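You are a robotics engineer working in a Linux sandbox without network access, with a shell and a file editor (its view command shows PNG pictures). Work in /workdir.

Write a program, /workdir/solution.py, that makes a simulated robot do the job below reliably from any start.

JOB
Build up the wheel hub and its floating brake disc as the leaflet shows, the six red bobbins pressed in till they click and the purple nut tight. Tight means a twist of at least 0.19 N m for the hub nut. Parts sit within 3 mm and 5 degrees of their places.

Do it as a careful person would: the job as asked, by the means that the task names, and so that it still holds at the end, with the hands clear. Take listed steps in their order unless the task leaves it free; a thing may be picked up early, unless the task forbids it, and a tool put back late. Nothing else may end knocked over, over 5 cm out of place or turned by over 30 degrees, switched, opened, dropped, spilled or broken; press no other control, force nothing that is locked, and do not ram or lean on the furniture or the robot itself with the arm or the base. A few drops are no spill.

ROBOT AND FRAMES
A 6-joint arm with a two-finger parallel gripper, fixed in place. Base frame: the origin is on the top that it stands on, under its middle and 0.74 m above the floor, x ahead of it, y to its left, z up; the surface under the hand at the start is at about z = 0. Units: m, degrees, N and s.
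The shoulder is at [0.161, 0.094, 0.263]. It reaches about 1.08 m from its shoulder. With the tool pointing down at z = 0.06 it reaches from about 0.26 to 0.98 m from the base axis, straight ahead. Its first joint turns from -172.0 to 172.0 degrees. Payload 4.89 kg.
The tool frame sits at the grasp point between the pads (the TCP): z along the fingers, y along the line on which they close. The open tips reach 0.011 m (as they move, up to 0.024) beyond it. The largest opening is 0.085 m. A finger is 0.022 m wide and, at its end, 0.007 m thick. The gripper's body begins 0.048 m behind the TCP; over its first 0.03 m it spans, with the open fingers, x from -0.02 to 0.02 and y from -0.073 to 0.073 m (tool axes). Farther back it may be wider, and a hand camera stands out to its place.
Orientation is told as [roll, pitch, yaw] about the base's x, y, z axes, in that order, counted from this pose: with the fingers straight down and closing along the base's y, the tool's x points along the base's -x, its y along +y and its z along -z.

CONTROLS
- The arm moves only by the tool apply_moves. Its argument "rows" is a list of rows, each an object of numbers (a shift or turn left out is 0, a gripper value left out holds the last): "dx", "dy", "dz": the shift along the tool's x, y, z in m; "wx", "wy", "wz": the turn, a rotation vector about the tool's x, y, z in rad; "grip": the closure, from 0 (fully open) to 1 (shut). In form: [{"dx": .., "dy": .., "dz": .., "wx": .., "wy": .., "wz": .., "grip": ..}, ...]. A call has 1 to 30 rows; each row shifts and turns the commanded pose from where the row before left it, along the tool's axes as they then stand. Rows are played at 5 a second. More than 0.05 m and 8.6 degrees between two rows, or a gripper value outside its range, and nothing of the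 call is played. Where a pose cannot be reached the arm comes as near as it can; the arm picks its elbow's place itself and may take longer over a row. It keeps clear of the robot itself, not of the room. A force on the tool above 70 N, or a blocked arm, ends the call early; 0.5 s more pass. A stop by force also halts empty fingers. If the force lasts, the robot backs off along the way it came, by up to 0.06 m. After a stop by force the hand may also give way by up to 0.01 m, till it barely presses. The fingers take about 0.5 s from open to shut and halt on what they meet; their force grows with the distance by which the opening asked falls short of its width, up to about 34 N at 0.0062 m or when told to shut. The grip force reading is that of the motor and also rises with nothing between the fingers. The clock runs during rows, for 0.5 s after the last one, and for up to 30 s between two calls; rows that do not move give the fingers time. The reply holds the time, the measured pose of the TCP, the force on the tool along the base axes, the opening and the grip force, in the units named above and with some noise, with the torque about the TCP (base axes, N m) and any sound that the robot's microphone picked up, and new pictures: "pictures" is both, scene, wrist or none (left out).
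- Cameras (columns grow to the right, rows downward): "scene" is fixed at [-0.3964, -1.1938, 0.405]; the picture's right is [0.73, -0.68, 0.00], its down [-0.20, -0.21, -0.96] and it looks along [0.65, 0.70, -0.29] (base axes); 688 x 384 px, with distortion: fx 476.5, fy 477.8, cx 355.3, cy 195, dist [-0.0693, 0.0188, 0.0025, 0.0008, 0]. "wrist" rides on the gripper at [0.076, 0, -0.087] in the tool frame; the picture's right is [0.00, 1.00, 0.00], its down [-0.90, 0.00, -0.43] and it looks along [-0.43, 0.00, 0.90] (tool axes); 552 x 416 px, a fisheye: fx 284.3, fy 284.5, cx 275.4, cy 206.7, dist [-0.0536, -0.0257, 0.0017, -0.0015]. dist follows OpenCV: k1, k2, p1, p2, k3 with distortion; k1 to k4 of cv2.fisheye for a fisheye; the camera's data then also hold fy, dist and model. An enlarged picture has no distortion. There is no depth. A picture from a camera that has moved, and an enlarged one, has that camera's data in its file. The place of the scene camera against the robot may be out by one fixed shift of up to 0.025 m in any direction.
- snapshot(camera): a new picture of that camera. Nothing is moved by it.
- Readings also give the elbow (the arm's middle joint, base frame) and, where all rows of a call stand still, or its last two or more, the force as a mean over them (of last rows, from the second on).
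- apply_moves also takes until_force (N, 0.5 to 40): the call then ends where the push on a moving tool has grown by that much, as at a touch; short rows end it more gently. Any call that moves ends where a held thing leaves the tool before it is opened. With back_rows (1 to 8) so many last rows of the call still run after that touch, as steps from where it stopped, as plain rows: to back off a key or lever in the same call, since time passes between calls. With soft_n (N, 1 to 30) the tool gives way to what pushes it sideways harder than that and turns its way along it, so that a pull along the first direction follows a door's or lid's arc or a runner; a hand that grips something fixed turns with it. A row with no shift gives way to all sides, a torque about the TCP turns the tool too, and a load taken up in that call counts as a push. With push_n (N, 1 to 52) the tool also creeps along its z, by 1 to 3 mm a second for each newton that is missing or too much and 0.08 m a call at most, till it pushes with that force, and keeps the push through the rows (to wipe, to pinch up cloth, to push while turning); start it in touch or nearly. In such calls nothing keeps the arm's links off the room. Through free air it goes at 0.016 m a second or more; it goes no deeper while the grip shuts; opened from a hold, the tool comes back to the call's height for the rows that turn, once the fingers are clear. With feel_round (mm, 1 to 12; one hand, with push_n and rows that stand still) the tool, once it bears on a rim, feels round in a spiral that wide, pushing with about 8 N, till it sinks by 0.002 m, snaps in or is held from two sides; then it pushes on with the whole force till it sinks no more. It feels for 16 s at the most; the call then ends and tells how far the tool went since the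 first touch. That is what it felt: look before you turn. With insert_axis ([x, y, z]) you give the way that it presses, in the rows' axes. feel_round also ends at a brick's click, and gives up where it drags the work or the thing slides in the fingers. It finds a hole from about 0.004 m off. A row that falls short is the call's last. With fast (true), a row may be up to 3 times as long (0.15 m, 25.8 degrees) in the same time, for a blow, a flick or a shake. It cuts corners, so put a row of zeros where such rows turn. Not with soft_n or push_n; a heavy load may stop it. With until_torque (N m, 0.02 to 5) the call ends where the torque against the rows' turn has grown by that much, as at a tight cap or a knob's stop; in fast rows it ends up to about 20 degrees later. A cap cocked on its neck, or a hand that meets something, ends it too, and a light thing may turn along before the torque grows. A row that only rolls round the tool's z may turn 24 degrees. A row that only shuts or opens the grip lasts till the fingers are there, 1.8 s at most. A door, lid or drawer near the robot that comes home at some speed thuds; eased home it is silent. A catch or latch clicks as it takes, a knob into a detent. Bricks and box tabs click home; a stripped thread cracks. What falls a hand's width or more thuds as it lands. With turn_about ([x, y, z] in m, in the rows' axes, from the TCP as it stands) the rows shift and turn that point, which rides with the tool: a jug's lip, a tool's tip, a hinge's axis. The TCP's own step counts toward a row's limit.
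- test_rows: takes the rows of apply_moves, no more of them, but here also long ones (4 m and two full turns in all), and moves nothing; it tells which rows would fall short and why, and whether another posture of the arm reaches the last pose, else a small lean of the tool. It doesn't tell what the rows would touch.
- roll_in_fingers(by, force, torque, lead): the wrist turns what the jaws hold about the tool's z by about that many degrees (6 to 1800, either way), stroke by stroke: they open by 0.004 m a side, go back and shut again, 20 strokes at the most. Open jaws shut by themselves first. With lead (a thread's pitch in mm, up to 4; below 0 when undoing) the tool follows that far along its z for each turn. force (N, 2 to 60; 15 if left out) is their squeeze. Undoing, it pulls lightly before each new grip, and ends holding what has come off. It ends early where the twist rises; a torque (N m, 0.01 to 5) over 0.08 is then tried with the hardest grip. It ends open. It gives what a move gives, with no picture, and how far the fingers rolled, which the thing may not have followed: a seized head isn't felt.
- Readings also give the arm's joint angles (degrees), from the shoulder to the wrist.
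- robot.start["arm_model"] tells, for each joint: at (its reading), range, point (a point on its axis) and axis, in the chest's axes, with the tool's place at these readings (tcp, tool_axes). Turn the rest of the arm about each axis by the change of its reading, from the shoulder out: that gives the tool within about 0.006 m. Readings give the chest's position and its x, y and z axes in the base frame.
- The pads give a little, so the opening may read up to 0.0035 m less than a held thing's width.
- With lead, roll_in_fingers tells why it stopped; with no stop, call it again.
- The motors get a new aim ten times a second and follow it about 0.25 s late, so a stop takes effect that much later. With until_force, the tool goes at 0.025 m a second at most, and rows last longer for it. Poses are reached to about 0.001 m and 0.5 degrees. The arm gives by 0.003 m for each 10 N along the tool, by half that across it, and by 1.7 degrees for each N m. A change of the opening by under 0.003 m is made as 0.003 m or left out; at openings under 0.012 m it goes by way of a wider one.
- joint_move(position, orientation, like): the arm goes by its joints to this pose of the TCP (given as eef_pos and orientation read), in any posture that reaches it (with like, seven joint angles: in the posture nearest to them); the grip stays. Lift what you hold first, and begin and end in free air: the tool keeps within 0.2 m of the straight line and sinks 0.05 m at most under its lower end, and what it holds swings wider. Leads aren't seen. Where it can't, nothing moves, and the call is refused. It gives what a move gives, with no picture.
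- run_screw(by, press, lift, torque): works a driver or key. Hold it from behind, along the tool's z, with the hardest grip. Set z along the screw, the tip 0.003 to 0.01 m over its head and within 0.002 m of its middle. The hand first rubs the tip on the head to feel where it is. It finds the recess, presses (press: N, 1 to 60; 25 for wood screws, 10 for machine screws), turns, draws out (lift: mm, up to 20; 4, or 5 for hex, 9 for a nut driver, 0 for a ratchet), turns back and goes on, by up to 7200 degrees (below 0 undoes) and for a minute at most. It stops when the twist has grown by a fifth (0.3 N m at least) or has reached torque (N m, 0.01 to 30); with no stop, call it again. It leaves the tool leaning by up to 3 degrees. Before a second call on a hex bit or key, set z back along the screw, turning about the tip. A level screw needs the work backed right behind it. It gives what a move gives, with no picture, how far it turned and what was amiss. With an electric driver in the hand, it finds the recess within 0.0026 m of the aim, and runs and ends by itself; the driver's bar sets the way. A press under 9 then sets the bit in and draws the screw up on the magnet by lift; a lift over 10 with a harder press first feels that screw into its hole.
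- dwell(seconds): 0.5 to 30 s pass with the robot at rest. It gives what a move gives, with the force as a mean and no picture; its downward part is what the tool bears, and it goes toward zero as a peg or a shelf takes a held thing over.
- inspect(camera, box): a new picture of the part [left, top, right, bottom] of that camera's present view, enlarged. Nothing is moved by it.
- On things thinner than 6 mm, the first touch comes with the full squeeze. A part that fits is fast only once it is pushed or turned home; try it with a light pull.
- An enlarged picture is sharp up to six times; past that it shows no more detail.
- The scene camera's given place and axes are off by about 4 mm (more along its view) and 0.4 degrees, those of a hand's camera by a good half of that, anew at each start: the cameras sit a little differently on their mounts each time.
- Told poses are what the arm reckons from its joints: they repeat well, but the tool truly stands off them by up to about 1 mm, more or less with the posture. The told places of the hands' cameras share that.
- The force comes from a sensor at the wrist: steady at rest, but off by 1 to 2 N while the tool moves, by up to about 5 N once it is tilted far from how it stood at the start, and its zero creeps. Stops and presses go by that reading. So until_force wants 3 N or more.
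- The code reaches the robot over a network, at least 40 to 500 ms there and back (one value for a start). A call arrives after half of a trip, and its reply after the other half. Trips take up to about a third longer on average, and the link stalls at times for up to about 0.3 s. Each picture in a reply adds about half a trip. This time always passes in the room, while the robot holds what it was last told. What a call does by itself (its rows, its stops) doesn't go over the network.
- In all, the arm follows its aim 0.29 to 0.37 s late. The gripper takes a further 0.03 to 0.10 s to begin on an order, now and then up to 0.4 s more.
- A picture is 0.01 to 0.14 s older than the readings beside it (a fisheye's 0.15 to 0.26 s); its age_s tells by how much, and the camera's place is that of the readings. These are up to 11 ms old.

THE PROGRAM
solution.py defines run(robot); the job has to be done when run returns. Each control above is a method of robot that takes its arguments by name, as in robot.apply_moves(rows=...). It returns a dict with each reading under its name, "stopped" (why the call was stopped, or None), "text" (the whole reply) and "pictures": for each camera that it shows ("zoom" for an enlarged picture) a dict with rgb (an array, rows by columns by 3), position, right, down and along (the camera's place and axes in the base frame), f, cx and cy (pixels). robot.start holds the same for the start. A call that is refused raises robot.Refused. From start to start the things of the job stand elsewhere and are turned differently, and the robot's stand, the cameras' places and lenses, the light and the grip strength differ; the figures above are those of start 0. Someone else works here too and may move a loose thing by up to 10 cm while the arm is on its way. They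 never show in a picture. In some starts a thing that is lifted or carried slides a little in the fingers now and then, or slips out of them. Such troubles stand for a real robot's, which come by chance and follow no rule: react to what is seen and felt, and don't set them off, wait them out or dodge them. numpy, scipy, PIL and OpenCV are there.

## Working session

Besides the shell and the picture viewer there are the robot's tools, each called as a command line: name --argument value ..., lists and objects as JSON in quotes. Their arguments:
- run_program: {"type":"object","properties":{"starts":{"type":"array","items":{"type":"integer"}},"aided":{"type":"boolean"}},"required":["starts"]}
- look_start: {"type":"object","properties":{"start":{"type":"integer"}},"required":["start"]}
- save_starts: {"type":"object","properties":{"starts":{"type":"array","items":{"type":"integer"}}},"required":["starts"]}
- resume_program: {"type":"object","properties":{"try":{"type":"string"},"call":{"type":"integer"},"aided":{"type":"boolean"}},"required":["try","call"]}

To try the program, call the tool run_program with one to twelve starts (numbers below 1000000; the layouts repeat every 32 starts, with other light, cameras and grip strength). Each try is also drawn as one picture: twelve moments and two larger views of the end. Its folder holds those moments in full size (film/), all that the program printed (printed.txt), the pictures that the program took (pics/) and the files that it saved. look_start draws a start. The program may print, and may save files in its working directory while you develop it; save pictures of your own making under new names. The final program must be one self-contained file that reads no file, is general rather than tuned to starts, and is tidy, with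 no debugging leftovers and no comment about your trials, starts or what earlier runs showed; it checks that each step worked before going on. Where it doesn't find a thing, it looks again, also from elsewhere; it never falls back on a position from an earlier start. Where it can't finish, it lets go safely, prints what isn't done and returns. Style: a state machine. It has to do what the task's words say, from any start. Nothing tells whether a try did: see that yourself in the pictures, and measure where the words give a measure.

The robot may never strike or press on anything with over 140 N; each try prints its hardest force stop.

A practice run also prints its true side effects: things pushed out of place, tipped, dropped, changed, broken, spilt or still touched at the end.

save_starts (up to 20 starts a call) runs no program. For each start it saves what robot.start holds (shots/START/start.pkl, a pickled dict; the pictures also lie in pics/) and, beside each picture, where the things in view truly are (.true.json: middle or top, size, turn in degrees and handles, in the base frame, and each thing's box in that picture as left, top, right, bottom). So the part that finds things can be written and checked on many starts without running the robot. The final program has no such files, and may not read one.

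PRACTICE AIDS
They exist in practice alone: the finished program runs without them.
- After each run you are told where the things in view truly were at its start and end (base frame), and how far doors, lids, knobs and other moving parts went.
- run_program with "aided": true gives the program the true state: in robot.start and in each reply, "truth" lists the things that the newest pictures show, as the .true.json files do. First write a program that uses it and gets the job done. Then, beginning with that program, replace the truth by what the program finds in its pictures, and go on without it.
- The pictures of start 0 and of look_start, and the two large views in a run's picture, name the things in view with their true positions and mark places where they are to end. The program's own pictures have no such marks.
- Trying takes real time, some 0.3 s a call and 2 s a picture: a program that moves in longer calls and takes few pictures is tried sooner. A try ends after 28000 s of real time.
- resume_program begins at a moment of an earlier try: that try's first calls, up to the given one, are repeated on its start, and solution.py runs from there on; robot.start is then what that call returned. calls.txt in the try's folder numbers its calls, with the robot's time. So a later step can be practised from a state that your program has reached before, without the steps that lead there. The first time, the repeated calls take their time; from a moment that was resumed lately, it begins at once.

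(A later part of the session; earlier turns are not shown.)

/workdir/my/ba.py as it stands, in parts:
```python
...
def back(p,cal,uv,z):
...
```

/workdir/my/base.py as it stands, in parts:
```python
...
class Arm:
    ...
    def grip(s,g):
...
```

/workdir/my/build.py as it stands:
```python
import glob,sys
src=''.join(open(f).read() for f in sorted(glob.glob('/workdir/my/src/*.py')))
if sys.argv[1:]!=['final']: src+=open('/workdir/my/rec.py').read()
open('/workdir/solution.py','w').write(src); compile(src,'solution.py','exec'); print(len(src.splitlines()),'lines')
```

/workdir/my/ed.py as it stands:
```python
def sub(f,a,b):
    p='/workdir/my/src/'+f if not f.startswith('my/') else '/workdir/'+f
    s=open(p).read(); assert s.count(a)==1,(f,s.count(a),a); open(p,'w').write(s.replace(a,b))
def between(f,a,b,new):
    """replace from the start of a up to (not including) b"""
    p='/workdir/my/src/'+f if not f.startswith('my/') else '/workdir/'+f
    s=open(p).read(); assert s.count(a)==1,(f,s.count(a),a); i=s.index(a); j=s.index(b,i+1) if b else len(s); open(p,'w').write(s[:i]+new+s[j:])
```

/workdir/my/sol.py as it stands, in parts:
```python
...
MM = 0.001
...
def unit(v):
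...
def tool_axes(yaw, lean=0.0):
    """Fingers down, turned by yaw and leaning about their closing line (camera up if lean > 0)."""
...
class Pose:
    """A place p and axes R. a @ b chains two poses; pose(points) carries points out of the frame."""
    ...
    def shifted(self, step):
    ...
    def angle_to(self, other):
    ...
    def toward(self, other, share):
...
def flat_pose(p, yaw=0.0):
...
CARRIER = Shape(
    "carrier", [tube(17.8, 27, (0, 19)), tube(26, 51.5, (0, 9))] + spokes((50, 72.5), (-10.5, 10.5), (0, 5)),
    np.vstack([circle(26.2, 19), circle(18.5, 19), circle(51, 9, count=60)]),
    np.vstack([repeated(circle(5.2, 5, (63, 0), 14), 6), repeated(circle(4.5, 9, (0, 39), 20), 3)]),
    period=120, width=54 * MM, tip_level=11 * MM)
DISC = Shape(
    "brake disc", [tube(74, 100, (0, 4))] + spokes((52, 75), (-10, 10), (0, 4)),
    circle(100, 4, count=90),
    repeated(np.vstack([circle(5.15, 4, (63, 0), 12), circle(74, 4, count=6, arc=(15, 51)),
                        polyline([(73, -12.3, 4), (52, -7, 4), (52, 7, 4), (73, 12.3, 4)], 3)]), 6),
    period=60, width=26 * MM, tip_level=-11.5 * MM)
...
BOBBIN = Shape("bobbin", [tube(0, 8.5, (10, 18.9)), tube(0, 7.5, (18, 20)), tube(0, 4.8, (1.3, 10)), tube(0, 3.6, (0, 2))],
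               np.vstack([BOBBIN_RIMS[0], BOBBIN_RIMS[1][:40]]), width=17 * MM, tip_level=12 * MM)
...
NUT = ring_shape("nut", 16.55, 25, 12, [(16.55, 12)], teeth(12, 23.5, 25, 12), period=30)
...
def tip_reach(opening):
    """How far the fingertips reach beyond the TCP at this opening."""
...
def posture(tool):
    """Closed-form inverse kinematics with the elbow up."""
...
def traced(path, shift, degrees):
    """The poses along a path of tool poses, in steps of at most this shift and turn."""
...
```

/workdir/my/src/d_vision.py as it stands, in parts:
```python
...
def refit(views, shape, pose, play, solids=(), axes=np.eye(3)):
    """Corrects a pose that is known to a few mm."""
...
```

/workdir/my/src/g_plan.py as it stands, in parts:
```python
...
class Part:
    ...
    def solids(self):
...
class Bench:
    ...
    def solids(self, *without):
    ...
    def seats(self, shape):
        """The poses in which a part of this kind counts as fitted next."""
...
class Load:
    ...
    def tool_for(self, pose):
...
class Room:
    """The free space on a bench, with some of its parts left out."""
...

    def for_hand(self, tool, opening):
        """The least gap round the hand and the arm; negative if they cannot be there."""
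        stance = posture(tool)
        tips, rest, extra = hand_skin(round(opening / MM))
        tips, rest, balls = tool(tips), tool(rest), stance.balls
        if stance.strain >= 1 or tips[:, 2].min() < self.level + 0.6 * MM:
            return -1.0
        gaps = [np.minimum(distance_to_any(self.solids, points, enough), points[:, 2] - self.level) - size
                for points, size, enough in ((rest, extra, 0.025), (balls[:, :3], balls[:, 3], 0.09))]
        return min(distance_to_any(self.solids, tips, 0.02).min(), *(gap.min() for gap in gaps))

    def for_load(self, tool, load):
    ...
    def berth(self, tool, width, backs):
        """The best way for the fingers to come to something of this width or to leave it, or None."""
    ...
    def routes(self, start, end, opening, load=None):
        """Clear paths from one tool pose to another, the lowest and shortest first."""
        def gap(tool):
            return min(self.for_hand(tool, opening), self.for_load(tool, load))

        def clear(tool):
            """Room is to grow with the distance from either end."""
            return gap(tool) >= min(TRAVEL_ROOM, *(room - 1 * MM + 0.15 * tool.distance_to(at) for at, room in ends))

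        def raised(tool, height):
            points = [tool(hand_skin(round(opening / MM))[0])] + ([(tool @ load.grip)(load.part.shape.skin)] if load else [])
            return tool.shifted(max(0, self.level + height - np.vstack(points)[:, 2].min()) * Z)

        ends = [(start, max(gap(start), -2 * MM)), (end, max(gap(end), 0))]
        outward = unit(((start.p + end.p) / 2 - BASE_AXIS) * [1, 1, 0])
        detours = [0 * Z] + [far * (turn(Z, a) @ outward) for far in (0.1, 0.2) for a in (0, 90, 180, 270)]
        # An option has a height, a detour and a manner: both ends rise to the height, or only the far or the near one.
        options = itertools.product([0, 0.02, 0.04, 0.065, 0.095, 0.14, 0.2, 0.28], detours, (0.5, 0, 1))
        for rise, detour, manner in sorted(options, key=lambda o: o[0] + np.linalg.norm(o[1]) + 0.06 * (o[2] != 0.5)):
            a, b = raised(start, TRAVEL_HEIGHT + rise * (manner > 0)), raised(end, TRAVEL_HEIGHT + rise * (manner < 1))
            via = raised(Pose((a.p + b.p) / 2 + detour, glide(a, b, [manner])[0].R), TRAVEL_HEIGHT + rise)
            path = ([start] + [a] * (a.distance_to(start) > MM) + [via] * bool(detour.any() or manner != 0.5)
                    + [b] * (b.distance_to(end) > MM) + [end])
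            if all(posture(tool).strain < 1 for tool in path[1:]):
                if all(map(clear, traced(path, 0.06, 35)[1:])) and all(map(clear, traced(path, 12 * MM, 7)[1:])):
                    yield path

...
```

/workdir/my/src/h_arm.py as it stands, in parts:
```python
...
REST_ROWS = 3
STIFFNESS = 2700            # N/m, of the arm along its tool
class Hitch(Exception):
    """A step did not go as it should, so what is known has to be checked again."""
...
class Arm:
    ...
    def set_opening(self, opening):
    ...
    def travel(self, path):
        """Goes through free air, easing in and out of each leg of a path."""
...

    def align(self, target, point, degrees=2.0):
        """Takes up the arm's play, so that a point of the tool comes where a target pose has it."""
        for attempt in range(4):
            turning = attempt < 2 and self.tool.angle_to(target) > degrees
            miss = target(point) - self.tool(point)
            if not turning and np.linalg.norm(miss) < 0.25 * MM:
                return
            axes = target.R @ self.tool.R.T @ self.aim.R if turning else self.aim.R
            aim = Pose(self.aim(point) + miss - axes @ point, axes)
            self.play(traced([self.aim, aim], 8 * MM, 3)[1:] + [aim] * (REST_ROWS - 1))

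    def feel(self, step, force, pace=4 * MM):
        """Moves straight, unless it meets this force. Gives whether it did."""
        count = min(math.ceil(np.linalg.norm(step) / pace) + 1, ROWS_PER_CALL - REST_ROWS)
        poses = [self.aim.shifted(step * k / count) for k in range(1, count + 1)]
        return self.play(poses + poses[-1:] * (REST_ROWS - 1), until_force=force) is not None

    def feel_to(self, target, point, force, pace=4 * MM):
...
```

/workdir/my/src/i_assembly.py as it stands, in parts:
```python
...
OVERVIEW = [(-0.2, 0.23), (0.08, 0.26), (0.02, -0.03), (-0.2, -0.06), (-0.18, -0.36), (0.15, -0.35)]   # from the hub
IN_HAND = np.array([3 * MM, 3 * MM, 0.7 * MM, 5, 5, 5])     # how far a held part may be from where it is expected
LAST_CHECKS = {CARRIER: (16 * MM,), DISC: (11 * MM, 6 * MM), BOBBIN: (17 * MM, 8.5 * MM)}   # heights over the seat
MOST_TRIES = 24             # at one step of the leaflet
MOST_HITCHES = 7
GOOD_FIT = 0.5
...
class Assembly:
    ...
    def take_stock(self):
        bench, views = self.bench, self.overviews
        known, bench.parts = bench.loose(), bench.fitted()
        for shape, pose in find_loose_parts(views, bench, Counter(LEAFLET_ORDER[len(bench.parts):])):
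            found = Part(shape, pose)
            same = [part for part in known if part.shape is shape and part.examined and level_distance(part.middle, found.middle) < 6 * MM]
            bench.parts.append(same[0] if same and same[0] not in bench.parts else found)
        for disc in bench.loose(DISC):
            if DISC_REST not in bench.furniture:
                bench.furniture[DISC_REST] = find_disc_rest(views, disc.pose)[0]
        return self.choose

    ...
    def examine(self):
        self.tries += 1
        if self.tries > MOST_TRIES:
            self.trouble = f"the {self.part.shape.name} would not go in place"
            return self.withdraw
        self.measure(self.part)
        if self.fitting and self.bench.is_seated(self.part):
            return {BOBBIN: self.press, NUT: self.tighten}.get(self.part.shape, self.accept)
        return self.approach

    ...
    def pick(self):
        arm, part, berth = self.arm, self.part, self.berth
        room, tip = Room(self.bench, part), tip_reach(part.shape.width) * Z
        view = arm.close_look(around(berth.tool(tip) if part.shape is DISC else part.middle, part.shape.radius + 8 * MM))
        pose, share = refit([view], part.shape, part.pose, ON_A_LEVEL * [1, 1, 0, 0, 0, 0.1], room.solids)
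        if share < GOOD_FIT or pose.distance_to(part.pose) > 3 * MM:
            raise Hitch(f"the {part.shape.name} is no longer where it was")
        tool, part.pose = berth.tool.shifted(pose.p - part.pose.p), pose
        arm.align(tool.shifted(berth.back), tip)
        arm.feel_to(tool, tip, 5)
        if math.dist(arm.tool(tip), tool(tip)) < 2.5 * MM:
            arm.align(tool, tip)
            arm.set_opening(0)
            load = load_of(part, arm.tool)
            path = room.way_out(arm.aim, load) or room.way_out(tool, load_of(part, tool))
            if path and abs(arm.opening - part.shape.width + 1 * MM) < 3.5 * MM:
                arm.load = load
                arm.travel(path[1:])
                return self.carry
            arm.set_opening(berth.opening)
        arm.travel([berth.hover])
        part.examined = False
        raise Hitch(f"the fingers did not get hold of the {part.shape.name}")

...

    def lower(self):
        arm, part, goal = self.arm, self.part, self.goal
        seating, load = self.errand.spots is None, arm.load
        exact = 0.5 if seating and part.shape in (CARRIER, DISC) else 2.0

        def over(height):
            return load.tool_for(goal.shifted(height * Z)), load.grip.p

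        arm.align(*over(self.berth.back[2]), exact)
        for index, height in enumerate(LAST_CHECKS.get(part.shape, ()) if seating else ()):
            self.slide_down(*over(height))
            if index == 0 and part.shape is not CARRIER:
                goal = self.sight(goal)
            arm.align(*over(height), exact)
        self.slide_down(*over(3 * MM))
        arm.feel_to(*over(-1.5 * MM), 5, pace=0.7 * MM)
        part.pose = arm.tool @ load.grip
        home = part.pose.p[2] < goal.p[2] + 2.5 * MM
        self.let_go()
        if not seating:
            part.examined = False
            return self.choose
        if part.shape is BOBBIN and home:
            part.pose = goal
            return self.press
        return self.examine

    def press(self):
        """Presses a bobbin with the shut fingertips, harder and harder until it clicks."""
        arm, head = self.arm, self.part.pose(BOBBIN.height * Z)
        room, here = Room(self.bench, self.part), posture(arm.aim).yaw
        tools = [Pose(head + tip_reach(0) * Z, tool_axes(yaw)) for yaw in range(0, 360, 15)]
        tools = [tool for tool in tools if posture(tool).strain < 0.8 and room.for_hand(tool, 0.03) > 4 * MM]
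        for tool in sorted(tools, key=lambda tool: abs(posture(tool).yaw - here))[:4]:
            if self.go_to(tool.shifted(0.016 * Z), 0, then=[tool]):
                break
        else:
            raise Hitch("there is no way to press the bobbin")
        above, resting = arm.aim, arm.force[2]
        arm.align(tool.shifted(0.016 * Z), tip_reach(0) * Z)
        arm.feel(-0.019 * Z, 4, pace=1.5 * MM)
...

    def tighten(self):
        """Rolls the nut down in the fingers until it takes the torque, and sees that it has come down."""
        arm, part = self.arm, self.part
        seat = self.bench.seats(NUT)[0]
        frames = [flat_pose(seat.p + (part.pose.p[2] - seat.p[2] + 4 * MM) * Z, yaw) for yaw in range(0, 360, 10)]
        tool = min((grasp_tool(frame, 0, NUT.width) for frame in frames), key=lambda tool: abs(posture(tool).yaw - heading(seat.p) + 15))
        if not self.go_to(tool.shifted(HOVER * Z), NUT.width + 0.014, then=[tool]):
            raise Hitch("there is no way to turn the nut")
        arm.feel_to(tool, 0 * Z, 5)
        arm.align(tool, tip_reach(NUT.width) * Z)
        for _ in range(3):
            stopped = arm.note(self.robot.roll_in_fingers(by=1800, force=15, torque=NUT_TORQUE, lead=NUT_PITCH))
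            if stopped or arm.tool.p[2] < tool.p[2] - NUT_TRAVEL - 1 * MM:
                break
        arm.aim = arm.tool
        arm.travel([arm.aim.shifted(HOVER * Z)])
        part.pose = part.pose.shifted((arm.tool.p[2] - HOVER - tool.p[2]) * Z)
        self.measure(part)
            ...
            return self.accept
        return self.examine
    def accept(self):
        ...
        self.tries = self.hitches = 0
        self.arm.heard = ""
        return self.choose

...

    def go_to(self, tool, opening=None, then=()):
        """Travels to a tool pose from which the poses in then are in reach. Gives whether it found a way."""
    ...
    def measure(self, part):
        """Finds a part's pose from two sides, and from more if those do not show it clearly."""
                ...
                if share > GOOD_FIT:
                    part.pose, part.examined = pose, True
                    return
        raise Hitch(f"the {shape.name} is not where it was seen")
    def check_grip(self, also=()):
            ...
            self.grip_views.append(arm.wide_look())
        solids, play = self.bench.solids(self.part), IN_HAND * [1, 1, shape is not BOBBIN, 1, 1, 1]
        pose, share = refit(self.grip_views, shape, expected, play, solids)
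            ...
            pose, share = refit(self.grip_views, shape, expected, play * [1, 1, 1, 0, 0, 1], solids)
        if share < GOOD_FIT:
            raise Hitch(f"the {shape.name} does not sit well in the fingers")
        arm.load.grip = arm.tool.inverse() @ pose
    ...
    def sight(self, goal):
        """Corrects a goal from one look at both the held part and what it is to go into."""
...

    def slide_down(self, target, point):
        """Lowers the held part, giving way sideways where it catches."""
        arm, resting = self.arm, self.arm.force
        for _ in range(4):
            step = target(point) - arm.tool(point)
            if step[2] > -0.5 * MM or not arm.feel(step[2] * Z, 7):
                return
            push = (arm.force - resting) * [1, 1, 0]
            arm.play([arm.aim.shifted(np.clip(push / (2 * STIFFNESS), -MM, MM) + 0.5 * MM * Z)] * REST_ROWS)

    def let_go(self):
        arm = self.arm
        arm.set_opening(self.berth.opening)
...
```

```bash
cd /workdir && python3 - <<'E'
import sys; sys.path.insert(0,'/workdir/my')
from ed import *
sub('g_plan.py','def for_hand(self, tool, opening):','def for_hand(self, tool, opening, most_strain=1.0):')
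sub('g_plan.py','if stance.strain >= 1 or tips','if stance.strain >= most_strain or tips')
sub('g_plan.py','return min(self.for_hand(tool, opening), self.for_load(tool, load))','return min(self.for_hand(tool, opening, most_strain), self.for_load(tool, load))')
sub('g_plan.py','''        ends = [(start, max''','''        most_strain = max(1.0, posture(start).strain + 0.1)
        ends = [(start, max''')
sub('g_plan.py','if all(posture(tool).strain < 1 for tool in path[1:]):','if all(posture(tool).strain < most_strain for tool in path[1:]):')
between('h_arm.py','    def align(','    def feel(','''    def align(self, target, point, within=0.45 * MM, degrees=2.0):
        """Takes up the arm's play, so that a point of the tool comes where a target pose has it."""
        for attempt in range(5):
            turning = attempt < 2 and self.tool.angle_to(target) > degrees
            miss = target(point) - self.tool(point)
            if not turning and np.linalg.norm(miss * [1, 1, 0.4]) < within:
                return
            axes = target.R @ self.tool.R.T @ self.aim.R if turning else self.aim.R
            aim = Pose(self.aim(point) + 0.8 * miss - axes @ point, axes)
            self.play(traced([self.aim, aim], 8 * MM, 3)[1:] + [aim] * (REST_ROWS - 1))

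''')
between('i_assembly.py','IN_HAND =','MOST_TRIES =','''IN_HAND = np.array([3 * MM, 1 * MM, 1.5 * MM, 1.5, 4, 4])   # play of a held part; y is the closing line, z the part's axis
LAST_CHECKS = {CARRIER: (16 * MM,), DISC: (11 * MM, 6 * MM), BOBBIN: (17 * MM, 12 * MM)}    # heights over the seat
''')
sub('i_assembly.py','''        arm.align(tool.shifted(berth.back), tip)
''','''        arm.align(tool.shifted(berth.back), tip, 1 * MM)
''')
sub('i_assembly.py','''            arm.align(tool, tip)
            arm.set_opening(0)''','''            arm.align(tool, tip, 0.7 * MM)
            arm.set_opening(0)''')
between('i_assembly.py','    def lower(self):','    def tighten(self):','''    def lower(self):
        """Lowers the part onto its goal by feel. A bobbin is only let go once it is well inside its hole."""
        arm, part, goal = self.arm, self.part, self.goal
        seating, load = self.errand.spots is None, arm.load
        within = 0.45 * MM if seating else 2 * MM
        degrees = 0.5 if seating and part.shape in (CARRIER, DISC) else 2.0

        def over(height):
            return load.tool_for(goal.shifted(height * Z)), load.grip.p

        checks = LAST_CHECKS.get(part.shape, ()) if seating else ()
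        arm.align(*over(self.berth.back[2]), 2 * within if part.shape in (BOBBIN, DISC) else within, degrees)
        for index, height in enumerate(checks):
            self.slide_down(*over(height))
            if index == 0 and part.shape is not CARRIER:
                goal = self.sight(goal)
            arm.align(*over(height), within, degrees)
        if self.slide_down(*over(4 * MM)):
            arm.feel_to(*over(-1.5 * MM), 5, pace=0.7 * MM)
        part.pose = arm.tool @ load.grip
        if seating and part.shape is BOBBIN:
            if part.pose.p[2] > goal.p[2] + 5 * MM:
                arm.travel([self.berth.hover])
                self.count_try()
                return self.carry
            self.let_go()
            part.pose = goal
            return self.press
        self.let_go()
        part.examined = False
        return self.examine if seating else self.choose

    def press(self):
        """Presses a bobbin with the shut fingertips, harder and harder until it clicks."""
        arm, part = self.arm, self.part
        seat = min(self.bench.seats(BOBBIN), key=part.pose.distance_to)
        head = np.r_[part.pose.p[:2], seat.p[2] + BOBBIN.height]
        room, here = Room(self.bench, part), posture(arm.aim).yaw
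        tools = [Pose(head + tip_reach(0) * Z, tool_axes(yaw)) for yaw in range(0, 360, 15)]
        tools = [tool for tool in tools if posture(tool).strain < 0.8 and room.for_hand(tool, 0.03) > 4 * MM]
        for tool in sorted(tools, key=lambda tool: abs(posture(tool).yaw - here))[:4]:
            if self.go_to(tool.shifted(0.016 * Z), 0, then=[tool]):
                break
        else:
            raise Hitch("there is no way to press the bobbin")
        above, resting, arm.heard = arm.aim, arm.force[2], ""
        arm.align(above, tip_reach(0) * Z, 0.8 * MM)
        arm.feel(-0.019 * Z, 4, pace=1.5 * MM)
        while "snap" not in arm.heard and arm.force[2] - resting < 48 and arm.aim.p[2] > tool.p[2] - 0.025:
            deeper = arm.aim.shifted(-9 / STIFFNESS * Z)
            arm.play([arm.aim.toward(deeper, 0.5)] + [deeper] * REST_ROWS)
        clicked = "snap" in arm.heard and arm.tool.p[2] < tool.p[2] + 2 * MM
        arm.travel([above])
        if not clicked:
            self.measure(part)
            if part.pose.p[2] > seat.p[2] + 0.6 * MM:
                return self.examine
        return self.accept

''')
sub('i_assembly.py','''        self.tries += 1
        if self.tries > MOST_TRIES:
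            self.trouble = f"the {self.part.shape.name} would not go in place"
            return self.withdraw
''','''        self.count_try()
''')
sub('i_assembly.py','''    def go_to(self, tool, opening=None, then=()):''','''    def count_try(self):
        self.tries += 1
        if self.tries > MOST_TRIES:
            self.hitches = MOST_HITCHES
            raise Hitch(f"the {self.part.shape.name} would not go in place")

    def go_to(self, tool, opening=None, then=()):''')
sub('i_assembly.py','''        self.arm.heard = ""
        return self.choose''','''        return self.choose''')
sub('i_assembly.py','''        arm.align(tool, tip_reach(NUT.width) * Z)''','''        arm.align(tool, tip_reach(NUT.width) * Z, 0.6 * MM)''')
sub('i_assembly.py','''                    part.pose, part.examined = pose, True
''','''                    part.pose, part.examined = flat_pose(pose.p, pose.yaw) if pose.tilt < 1.2 else pose, True
''')
between('i_assembly.py','''        solids, play = self.bench.solids(self.part), IN_HAND''','''        if share < GOOD_FIT:
            raise Hitch(f"the {shape.name} does not sit''','''        across = unit(np.cross(arm.tool.R[:, 1], expected.axis))
        axes = np.array([across, np.cross(expected.axis, across), expected.axis]).T
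        play = IN_HAND * [1, 1, 1, 1, 1, shape.period > 0]
        pose, share = refit(self.grip_views, shape, expected, play, self.bench.solids(self.part), axes)
''')
between('i_assembly.py','    def slide_down(','    def let_go(','''    def slide_down(self, target, point):
        """Lowers the held part, giving way sideways where it catches. Gives whether it got there."""
        arm, resting = self.arm, self.arm.force
        for _ in range(4):
            step = target(point) - arm.tool(point)
            if step[2] > -0.5 * MM or not arm.feel(step[2] * Z, 7):
                return True
            push = (arm.force - resting) * [1, 1, 0]
            arm.play([arm.aim.shifted(np.clip(push / (2 * STIFFNESS), -MM, MM) + 0.5 * MM * Z)] * REST_ROWS)
        return False

''')
E
python3 my/build.py && python3 my/tp.py 1 2>&1 | tail -20
```

```text
1779 lines
1 P:bobb | P:bobb | carr c0>10 | brak c0>16 | bobb c0>15 | bobb c0>15 | bobb c0>15 | bobb c0>15 | bobb c0>15 | bobb c0>15 | toot c0>12 | bear c0>14 | spac c0>10 | bear | nut c0>12 8s
```

run_program --starts '[1,2,5,11]' --aided true

```text
start 1: the program ran to its end; ended at 1512 s after 684 calls; force stops 0; side effects: none; picture: runs/018_start1/film.png
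truly, at the start (base frame, m): disc carrier middle [0.668, -0.133, 0.01], turned 29.0 degrees; floating brake disc middle [0.341, 0.106, 0.024], turned -45.0 degrees; toothed ring middle [0.708, -0.281, 0.005], turned 121.0 degrees; wheel bearing middle [0.879, -0.328, 0.005], turned -91.0 degrees; bearing spacer middle [0.893, -0.17, 0.008], turned -133.0 degrees; wheel bearing middle [0.781, -0.364, 0.005], turned -22.0 degrees; disc bobbin middle [0.422, -0.013, 0.01], turned -75.0 degrees; disc bobbin middle [0.533, -0.204, 0.01], turned -11.0 degrees; disc bobbin middle [0.456, -0.056, 0.018], turned -131.0 degrees; disc bobbin middle [0.572, -0.246, 0.01], turned 88.0 degrees; disc bobbin middle [0.501, -0.317, 0.01], turned 38.0 degrees; disc bobbin middle [0.762, -0.249, 0.01], turned -125.0 degrees; hub nut middle [0.665, -0.374, 0.006], turned -137.0 degrees; bobbin board middle [0.417, -0.163, 0.009], turned -45.0 degrees; disc rest middle [0.341, 0.106, 0.011], turned -53.0 degrees
truly, at the end (base frame, m): disc carrier middle [0.523, -0.057, 0.046], turned 75.0 degrees; floating brake disc middle [0.523, -0.057, 0.043], turned -45.0 degrees; toothed ring middle [0.524, -0.056, 0.06], turned 124.0 degrees; wheel bearing middle [0.523, -0.056, 0.094], turned -40.0 degrees; bearing spacer middle [0.523, -0.057, 0.082], turned -134.0 degrees; wheel bearing middle [0.523, -0.057, 0.069], turned -28.0 degrees; disc bobbin middle [0.479, -0.012, 0.045], turned -75.0 degrees; disc bobbin middle [0.507, -0.117, 0.045], turned -12.0 degrees; disc bobbin middle [0.584, -0.041, 0.045], turned -86.0 degrees; disc bobbin middle [0.568, -0.101, 0.045], turned 88.0 degrees; disc bobbin middle [0.462, -0.072, 0.045], turned 24.0 degrees; disc bobbin middle [0.54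, 0.004, 0.045], turned -125.0 degrees; hub nut middle [0.523, -0.057, 0.106], turned -137.0 degrees; leaflet middle [0.706, 0.126, 0.133], turned -45.0 degrees; bobbin board middle [0.417, -0.163, 0.009], turned -45.0 degrees; disc rest middle [0.341, 0.107, 0.011], turned -53.0 degrees
was ask
   left at (524.0,-56.5,89.3)y44.8t1.0 goal (523.8,-56.7,89.0)y45.0t0.0
#588 1216s examine bearing
   rec bear (523.8,-56.7,89.0)y44.6t1.7 d=[-0.2,-0.2,-0.3] a=1.0 s=0.69 err=[0.6,-0.7,-0.0]
#595 1226s examine nut
   rec nut (665.9,-374.2,0.1)y-12.8t0.2 d=[0.3,-1.6,0.1] a=0.2 s=0.98 err=[0.9,-0.2,0.1]
#601 1238s approach nut
   fit lean 0 yaw 62 open 64 cost 0
   ref nut (666.0,-374.2,0.1)y-12.8t0.0 d=[0.1,0.1,0.0] a=0.0 s=0.98 err=[1.0,-0.2,0.1]
#609 1254s carry nut
      #611 p=[0.6073, -0.2445, 0.1559] F=[1.3, -1.1, -0.4] M=[0.16, 0.15, 0.02] stopped in row 15: the held thing left the tool; the commanded pose is heard: thud
Hitch in carry: the nut slipped out of the fingers
#611 1259s recover nut
#613 1262s survey nut
#632 1296s take_stock nut
   nut[636,-299,0]
   leaflet (164.5,-1.6,0.0)y-0.0t0.0 bobbin board (-149.8,-0.3,0.0)y0.1t0.0 disc rest (-13.3,245.1,-0.0)y82.4t0.0
#632 1296s examine nut
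   rec nut (635.1,-298.6,-0.1)y-6.6t0.4 d=[-0.4,0.4,-0.1] a=0.4 s=0.96 err=[0.1,-0.6,-0.1]
#638 1312s approach nut
   fit lean 0 yaw -7 open 64 cost 0
   ref nut (635.1,-298.5,-0.1)y-6.8t0.0 d=[-0.0,0.1,0.0] a=0.0 s=0.97 err=[0.1,-0.5,-0.1]
#645 1327s carry nut
   ref nut (523.1,-57.7,121.0)y0.0t0.2 d=[-0.2,-0.7,0.4] a=0.2 s=0.91 err=[0.2,-0.7,-0.0]
#648 1334s lower nut
      #651 p=[0.5241, -0.0566, 0.1304] F=[0.4, -1.0, 0.2] M=[0.08, 0.09, 0.04] stopped in row 7: the force on the tool changed by as much as was aske
      #653 p=[0.5243, -0.0568, 0.1304] F=[0.4, -1.5, 0.3] M=[0.17, 0.01, 0.01] stopped in row 4: the force on the tool changed by as much as was aske
      #655 p=[0.5244, -0.0568, 0.1304] F=[0.6, -1.5, 0.0] M=[0.18, 0.05, 0.03] stopped in row 4: the force on the tool changed by as much as was aske
      #657 p=[0.5244, -0.0568, 0.1304] F=[0.3, -1.4, 0.0] M=[0.15, 0.03, 0.02] stopped in row 4: the force on the tool changed by as much as was aske
   left at (524.0,-57.4,106.2)y0.0t0.2 goal (523.8,-56.7,99.0)y0.0t0.0
#660 1356s examine nut
   rec nut (524.1,-57.0,105.9)y-0.5t0.4 d=[0.0,0.4,-0.3] a=0.5 s=0.94 err=[0.0,-0.0,-0.1]
#667 1367s tighten nut
      #673 p=[0.523, -0.0578, 0.1273] F=[0.1, -0.7, -1.1] M=[0.08, -0.01, 0.02] 
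      #674 p=[0.5233, -0.0568, 0.1257] F=[0.4, -0.9, -0.9] M=[0.11, 0.05, 0.01] the twist at the wrist rose to the torque asked for
   rec nut (523.8,-56.6,99.9)y-13.2t0.2 d=[-0.3,0.4,-1.2] a=0.2 s=0.93 err=[0.7,0.4,-0.1]
#682 1508s withdraw nut
The hub is built up: all six bobbins have clicked and the nut is tight.

start 2: the program ran to its end; ended at 1274 s after 688 calls; force stops 0; side effects: none; picture: runs/018_start2/film.png
truly, at the start (base frame, m): disc carrier middle [0.391, -0.734, 0.01], turned -77.0 degrees; floating brake disc middle [0.299, -0.143, 0.024], turned -76.0 degrees; toothed ring middle [0.302, -0.579, 0.005], turned -84.0 degrees; wheel bearing middle [0.12, -0.81, 0.005], turned 172.0 degrees; bearing spacer middle [0.321, -0.924, 0.008], turned 150.0 degrees; wheel bearing middle [0.228, -0.857, 0.005], turned -76.0 degrees; disc bobbin middle [0.444, -0.483, 0.01], turned -130.0 degrees; disc bobbin middle [0.107, -0.39, 0.01], turned 96.0 degrees; disc bobbin middle [0.102, -0.718, 0.01], turned 76.0 degrees; disc bobbin middle [0.115, -0.594, 0.01], turned 21.0 degrees; disc bobbin middle [0.148, -0.702, 0.01], turned 89.0 degrees; disc bobbin middle [0.322, -0.344, 0.01], turned -25.0 degrees; hub nut middle [0.529, -0.77, 0.006], turned 45.0 degrees; bobbin board middle [0.18, -0.46, 0.009], turned -90.0 degrees
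truly, at the end (base frame, m): disc carrier middle [0.33, -0.46, 0.046], turned -90.0 degrees; floating brake disc middle [0.33, -0.46, 0.043], turned -29.0 degrees; toothed ring middle [0.33, -0.46, 0.06], turned -76.0 degrees; wheel bearing middle [0.33, -0.46, 0.069], turned 175.0 degrees; bearing spacer middle [0.33, -0.46, 0.082], turned 150.0 degrees; wheel bearing middle [0.33, -0.46, 0.094], turned -77.0 degrees; disc bobbin middle [0.385, -0.491, 0.045], turned 25.0 degrees; disc bobbin middle [0.275, -0.429, 0.045], turned 81.0 degrees; disc bobbin middle [0.329, -0.397, 0.045], turned 151.0 degrees; disc bobbin middle [0.276, -0.492, 0.045], turned 21.0 degrees; disc bobbin middle [0.33, -0.523, 0.045], turned 134.0 degrees; disc bobbin middle [0.384, -0.428, 0.045], turned -25.0 degrees; hub nut middle [0.33, -0.46, 0.106], turned 43.0 degrees; bobbin board middle [0.18, -0.46, 0.009], turned -90.0 degrees; disc rest middle [0.299, -0.143, 0.011], turned -84.0 degrees; leaflet middle [0.589, -0.46, 0.133], turned -90.0 degrees
328.4,-462.5,119.8)y0.1t1.5 d=[-0.1,-0.4,-0.8] a=1.4 s=0.97 err=[-0.4,-0.5,-0.7]
#585 998s lower spacer
   left at (329.7,-460.7,73.5)y0.1t1.5 goal (329.9,-460.8,74.2)y0.0t0.0
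#590 1010s examine spacer
   rec spac (330.0,-461.0,73.9)y0.4t0.8 d=[0.2,-0.3,0.5] a=0.9 s=0.86 err=[0.0,-0.9,-0.6]
#598 1022s examine bearing
   rec bear (227.6,-858.2,0.4)y1.1t1.2 d=[-0.1,0.8,0.2] a=1.2 s=0.88 err=[-0.4,-1.1,0.4]
#604 1033s approach bearing
   fit lean 0 yaw -134 open 69 cost 0
   ref bear (227.7,-858.1,0.4)y1.1t0.0 d=[0.2,0.1,0.0] a=0.0 s=0.72 err=[-0.3,-1.1,0.4]
#614 1049s carry bearing
   ref bear (330.7,-460.3,119.1)y0.3t1.9 d=[-0.2,-0.2,-0.6] a=1.7 s=0.79 err=[-0.2,-1.1,0.1]
#618 1057s lower bearing
   left at (329.8,-460.8,88.5)y0.3t1.8 goal (329.9,-460.8,89.2)y0.0t0.0
#624 1069s examine bearing
   rec bear (330.4,-460.1,88.4)y-1.4t1.9 d=[0.5,0.8,-0.1] a=3.6 s=0.68 err=[0.3,-0.2,-0.6]
#631 1077s examine nut
   rec nut (528.4,-771.4,0.5)y-11.6t0.2 d=[-0.9,0.3,0.3] a=0.2 s=0.99 err=[-0.6,-1.3,0.5]
#638 1090s approach nut
   fit lean 0 yaw 18 open 64 cost 0
   ref nut (528.3,-771.2,0.5)y-11.6t0.0 d=[-0.1,0.1,0.0] a=0.0 s=0.99 err=[-0.7,-1.2,0.5]
#645 1101s carry nut
   ref nut (330.3,-461.2,120.3)y-15.2t0.5 d=[0.1,-0.1,0.6] a=0.1 s=0.97 err=[-0.7,-0.2,0.3]
#650 1111s lower nut
      #656 p=[0.3292, -0.4603, 0.1304] F=[0.5, 0.3, 1.4] M=[0.07, 0.09, 0.03] stopped in row 7: the force on the tool changed by as much as was aske
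      #658 p=[0.3292, -0.4603, 0.1304] F=[1.0, 0.2, 1.3] M=[0.03, 0.14, 0.02] stopped in row 4: the force on the tool changed by as much as was aske
      #660 p=[0.3292, -0.4603, 0.1304] F=[1.1, 0.2, 1.3] M=[0.03, 0.14, 0.02] stopped in row 4: the force on the tool changed by as much as was aske
      #662 p=[0.3292, -0.4603, 0.1304] F=[1.0, -0.2, 1.2] M=[0.08, 0.12, 0.03] stopped in row 4: the force on the tool changed by as much as was aske
   left at (329.6,-460.7,106.7)y-15.2t0.5 goal (329.9,-460.8,99.2)y-15.0t0.0
#665 1132s examine nut
   rec nut (330.1,-460.9,106.1)y-15.5t0.5 d=[0.5,-0.2,-0.6] a=0.7 s=0.92 err=[0.1,-0.9,0.1]
#672 1140s tighten nut
      #677 p=[0.3297, -0.46, 0.1275] F=[1.3, -0.1, 0.3] M=[0.04, 0.21, 0.02] 
      #678 p=[0.3296, -0.4603, 0.1265] F=[1.1, 0.0, 0.7] M=[0.04, 0.14, 0.01] the twist at the wrist rose to the torque asked for
   rec nut (330.2,-461.0,99.7)y-13.3t0.9 d=[0.1,-0.1,-2.0] a=0.9 s=0.95 err=[0.2,-1.0,-0.3]
#686 1268s withdraw nut
The hub is built up: all six bobbins have clicked and the nut is tight.

start 5: the program ran to its end; ended at 600 s after 357 calls; force stops 0; side effects: none; picture: runs/018_start5/film.png
truly, at the start (base frame, m): disc carrier middle [0.651, -0.208, 0.01], turned -54.0 degrees; floating brake disc middle [0.322, 0.153, 0.024], turned -62.0 degrees; toothed ring middle [0.544, -0.443, 0.005], turned 32.0 degrees; wheel bearing middle [0.672, -0.466, 0.005], turned -175.0 degrees; bearing spacer middle [0.6, -0.339, 0.008], turned 96.0 degrees; wheel bearing middle [0.861, -0.191, 0.005], turned -12.0 degrees; disc bobbin middle [0.361, -0.18, 0.01], turned 5.0 degrees; disc bobbin middle [0.379, -0.042, 0.01], turned 63.0 degrees; disc bobbin middle [0.602, 0.04, 0.01],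 turned -25.0 degrees; disc bobbin middle [0.466, -0.033, 0.018], turned 103.0 degrees; disc bobbin middle [0.504, -0.346, 0.01], turned -165.0 degrees; disc bobbin middle [0.622, -0.016, 0.01], turned -92.0 degrees; hub nut middle [0.882, -0.372, 0.006], turned 33.0 degrees
truly, at the end (base frame, m): disc carrier middle [0.523, -0.057, 0.046], turned -45.0 degrees; floating brake disc middle [0.47, 0.091, 0.023], turned -107.0 degrees; toothed ring middle [0.544, -0.443, 0.005], turned 32.0 degrees; wheel bearing middle [0.672, -0.466, 0.005], turned -175.0 degrees; bearing spacer middle [0.6, -0.339, 0.008], turned 96.0 degrees; wheel bearing middle [0.861, -0.191, 0.005], turned -12.0 degrees; disc bobbin middle [0.361, -0.18, 0.01], turned 5.0 degrees; disc bobbin middle [0.379, -0.042, 0.01], turned 63.0 degrees; disc bobbin middle [0.451, 0.298, 0.01], turned -25.0 degrees; disc bobbin middle [0.493, 0.1, 0.008], turned -169.0 degrees; disc bobbin middle [0.504, -0.346, 0.01], turned -165.0 degrees; disc bobbin middle [0.693, -0.085, 0.01], turned -91.0 degrees; hub nut middle [0.882, -0.372, 0.006], turned 33.0 degrees; bobbin board middle [0.417, -0.163, 0.009], turned -45.0 degrees
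0.0 disc rest (6.5,291.2,0.0)y65.3t0.0
#240 415s examine brake disc
   rec brak (475.8,76.3,22.6)y27.4t2.2 d=[3.9,-10.9,0.6] a=2.2 s=0.20 err=[5.9,-14.6,1.6]
   rec brak (470.5,90.6,21.0)y13.4t2.6 d=[-1.4,3.4,-0.9] a=2.6 s=0.27 err=[0.5,-0.4,0.0]
Hitch in examine: the brake disc is not where it was seen
#249 438s recover brake disc
#251 441s survey brake disc
#277 467s take_stock brake disc
   brak[470,94,22] bobb[504,-347,0] bobb[360,-181,0] bobb[496,97,0] bobb[694,-85,0] bobb[452,299,0] bobb[378,-41,0] toot[546,-441,0] bear[672,-464,0] bear[861,-190,0] spac[600,-338,0] nut[883,-371,0]
   leaflet (162.7,1.0,0.0)y-0.7t0.0 bobbin board (-148.9,0.8,0.0)y0.1t0.0 disc rest (6.5,291.2,0.0)y65.3t0.0
#277 467s examine brake disc
   rec brak (471.5,86.8,21.3)y17.4t2.8 d=[1.7,-7.3,-0.7] a=2.8 s=0.24 err=[1.5,-4.1,0.3]
   rec brak (473.2,92.4,21.6)y13.7t1.1 d=[3.4,-1.7,-0.4] a=1.1 s=0.17 err=[3.2,1.4,0.6]
Hitch in examine: the brake disc is not where it was seen
#286 490s recover brake disc
#288 492s survey brake disc
#306 517s take_stock brake disc
   brak[472,87,22] bobb[506,-347,0] bobb[452,301,0] bobb[380,-43,0] bobb[694,-85,0] bobb[362,-181,0] bobb[496,97,0] toot[546,-443,0] bear[863,-192,0] bear[673,-467,0] spac[601,-340,0] nut[884,-373,0]
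   leaflet (166.2,1.6,0.0)y-0.4t0.0 bobbin board (-149.8,-0.7,0.0)y-0.0t0.0 disc rest (6.5,291.2,0.0)y65.3t0.0
#306 517s examine brake disc
   rec brak (475.7,75.4,22.5)y28.1t1.5 d=[3.6,-11.9,0.6] a=1.5 s=0.18 err=[5.7,-15.5,1.5]
   rec brak (470.5,90.6,20.7)y13.5t0.6 d=[-1.6,3.3,-1.3] a=0.6 s=0.25 err=[0.5,-0.4,-0.3]
Hitch in examine: the brake disc is not where it was seen
#315 540s recover brake disc
#317 543s survey brake disc
#344 571s take_stock brake disc
   brak[470,94,22] bobb[504,-347,0] bobb[360,-181,0] bobb[452,299,0] bobb[694,-85,0] bobb[496,97,0] bobb[378,-41,0] toot[546,-441,0] bear[673,-464,0] bear[861,-190,0] spac[600,-338,0] nut[883,-371,0]
   leaflet (162.7,1.1,0.0)y-0.7t0.0 bobbin board (-149.0,1.0,0.0)y0.1t0.0 disc rest (6.5,291.2,0.0)y65.3t0.0
#344 571s examine brake disc
   rec brak (470.2,90.9,21.2)y13.8t0.5 d=[0.5,-3.2,-0.7] a=0.5 s=0.29 err=[0.2,-0.0,0.2]
   rec brak (470.5,90.8,20.4)y13.9t1.5 d=[0.8,-3.3,-1.5] a=1.5 s=0.24 err=[0.5,-0.2,-0.6]
Hitch in examine: the brake disc is not where it was seen
#354 594s withdraw brake disc
Not finished: the brake disc is not where it was seen. Not fitted: brake disc, bobbin, bobbin, bobbin, bobbin, bobbin, bobbin, toothed ring, bearing, spacer, bearing, nut.

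start 11: the program ran to its end; ended at 1278 s after 584 calls; force stops 0; side effects: none; picture: runs/018_start11/film.png
truly, at the start (base frame, m): disc carrier middle [0.093, 0.627, 0.01], turned 102.0 degrees; floating brake disc middle [0.102, 0.25, 0.024], turned 90.0 degrees; toothed ring middle [0.238, 0.725, 0.005], turned 8.0 degrees; wheel bearing middle [0.115, 0.824, 0.005], turned 66.0 degrees; bearing spacer middle [-0.042, 0.897, 0.008], turned 171.0 degrees; wheel bearing middle [0.351, 0.786, 0.005], turned -149.0 degrees; disc bobbin middle [0.277, 0.254, 0.01], turned 51.0 degrees; disc bobbin middle [0.219, 0.581, 0.01], turned -113.0 degrees; disc bobbin middle [0.33, 0.599, 0.01], turned 168.0 degrees; disc bobbin middle [0.174, 0.424, 0.018], turned -97.0 degrees; disc bobbin middle [0.068, 0.507, 0.018], turned 152.0 degrees; disc bobbin middle [0.151, 0.745, 0.01], turned 130.0 degrees; hub nut middle [0.019, 0.792, 0.006], turned 68.0 degrees; leaflet middle [-0.139, 0.46, 0.133], turned 90.0 degrees
truly, at the end (base frame, m): disc carrier middle [0.12, 0.46, 0.046], turned 90.0 degrees; floating brake disc middle [0.12, 0.46, 0.043], turned 30.0 degrees; toothed ring middle [0.12, 0.46, 0.06], turned 1.0 degrees; wheel bearing middle [0.12, 0.46, 0.069], turned 59.0 degrees; bearing spacer middle [0.12, 0.46, 0.082], turned 167.0 degrees; wheel bearing middle [0.12, 0.46, 0.094], turned -153.0 degrees; disc bobbin middle [0.175, 0.428, 0.046], turned 51.0 degrees; disc bobbin middle [0.175, 0.491, 0.046], turned -114.0 degrees; disc bobbin middle [0.12, 0.523, 0.046], turned 168.0 degrees; disc bobbin middle [0.12, 0.397, 0.046], turned -99.0 degrees; disc bobbin middle [0.066, 0.492, 0.046], turned 152.0 degrees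; disc bobbin middle [0.066, 0.429, 0.046], turned 115.0 degrees; hub nut middle [0.12, 0.46, 0.106], turned 57.0 degrees; bobbin board middle [0.27, 0.46, 0.009], turned 90.0 degrees; disc rest middle [0.102, 0.25, 0.011], turned 82.0 degrees; leaflet middle [-0.139, 0.46, 0.133], turned 90.0 degrees
1.9,73.5)y0.3t1.7 goal (121.6,461.1,73.9)y0.0t0.0
#491 992s examine spacer
   rec spac (121.7,461.4,73.6)y-0.3t0.9 d=[-0.0,-0.4,0.1] a=0.9 s=0.83 err=[1.7,1.3,-0.9]
#498 1004s examine bearing
   rec bear (352.8,787.0,-0.8)y2.7t1.4 d=[-0.1,1.9,-0.7] a=1.4 s=0.89 err=[1.7,0.9,-0.8]
#504 1015s approach bearing
   fit lean 1 yaw -252 open 69 cost 0
   ref bear (353.0,786.9,-0.8)y4.8t1.4 d=[0.2,-0.1,0.0] a=0.1 s=0.81 err=[1.9,0.8,-0.8]
#513 1033s carry bearing
   ref bear (122.9,460.7,120.2)y-0.0t0.6 d=[0.3,0.6,0.0] a=0.8 s=0.82 err=[1.0,1.7,-0.8]
#517 1042s lower bearing
      #524 p=[0.1209, 0.4608, 0.1114] F=[-0.5, 1.3, 1.1] M=[-0.09, -0.03, 0.0] stopped in row 12: the force on the tool changed by as much as was ask
   left at (121.6,461.5,88.8)y-0.0t0.7 goal (121.6,461.1,88.9)y0.0t0.0
#526 1061s examine bearing
   rec bear (121.6,461.0,89.1)y-0.7t0.8 d=[-0.0,-0.5,0.3] a=0.9 s=0.75 err=[1.6,1.0,0.1]
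#533 1071s examine nut
   rec nut (20.2,793.7,0.2)y11.3t0.2 d=[-0.7,0.9,0.2] a=0.2 s=0.98 err=[1.2,1.7,0.2]
#539 1082s approach nut
   fit lean 0 yaw -49 open 64 cost 0
   ref nut (20.4,793.5,0.2)y11.2t0.0 d=[0.2,-0.2,0.0] a=0.0 s=0.99 err=[1.4,1.5,0.2]
#546 1097s carry nut
   ref nut (122.3,460.8,121.1)y14.8t0.4 d=[0.3,0.6,0.6] a=0.4 s=0.97 err=[1.3,1.8,0.1]
#549 1104s lower nut
      #551 p=[0.1209, 0.4603, 0.1297] F=[-0.2, 0.3, 0.7] M=[-0.16, 0.05, 0.02] stopped in row 7: the force on the tool changed by as much as was aske
      #553 p=[0.1209, 0.4605, 0.1297] F=[-0.1, 0.5, 0.6] M=[-0.09, -0.01, 0.02] stopped in row 4: the force on the tool changed by as much as was aske
      #555 p=[0.121, 0.4606, 0.1297] F=[-0.2, 0.7, 0.6] M=[-0.11, -0.04, 0.02] stopped in row 4: the force on the tool changed by as much as was aske
      #557 p=[0.121, 0.4607, 0.1297] F=[-0.5, 0.7, 0.7] M=[-0.12, -0.06, 0.01] stopped in row 4: the force on the tool changed by as much as was aske
   left at (121.3,461.5,106.5)y14.8t0.4 goal (121.6,461.1,98.9)y15.0t0.0
#560 1124s examine nut
   rec nut (121.5,461.5,106.1)y14.7t0.1 d=[0.2,0.0,-0.3] a=0.3 s=0.95 err=[1.4,1.5,0.1]
#567 1134s tighten nut
      #573 p=[0.1209, 0.4605, 0.1271] F=[-0.2, 0.2, -0.3] M=[-0.07, -0.01, 0.0] 
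      #574 p=[0.1208, 0.4606, 0.1255] F=[-0.1, 0.0, 0.1] M=[-0.05, -0.01, 0.02] the twist at the wrist rose to the torque asked for
   rec nut (121.4,461.2,99.6)y0.8t0.5 d=[-0.1,-0.3,-1.1] a=0.5 s=0.97 err=[1.4,1.2,-0.4]
#582 1272s withdraw nut
The hub is built up: all six bobbins have clicked and the nut is tight.
```

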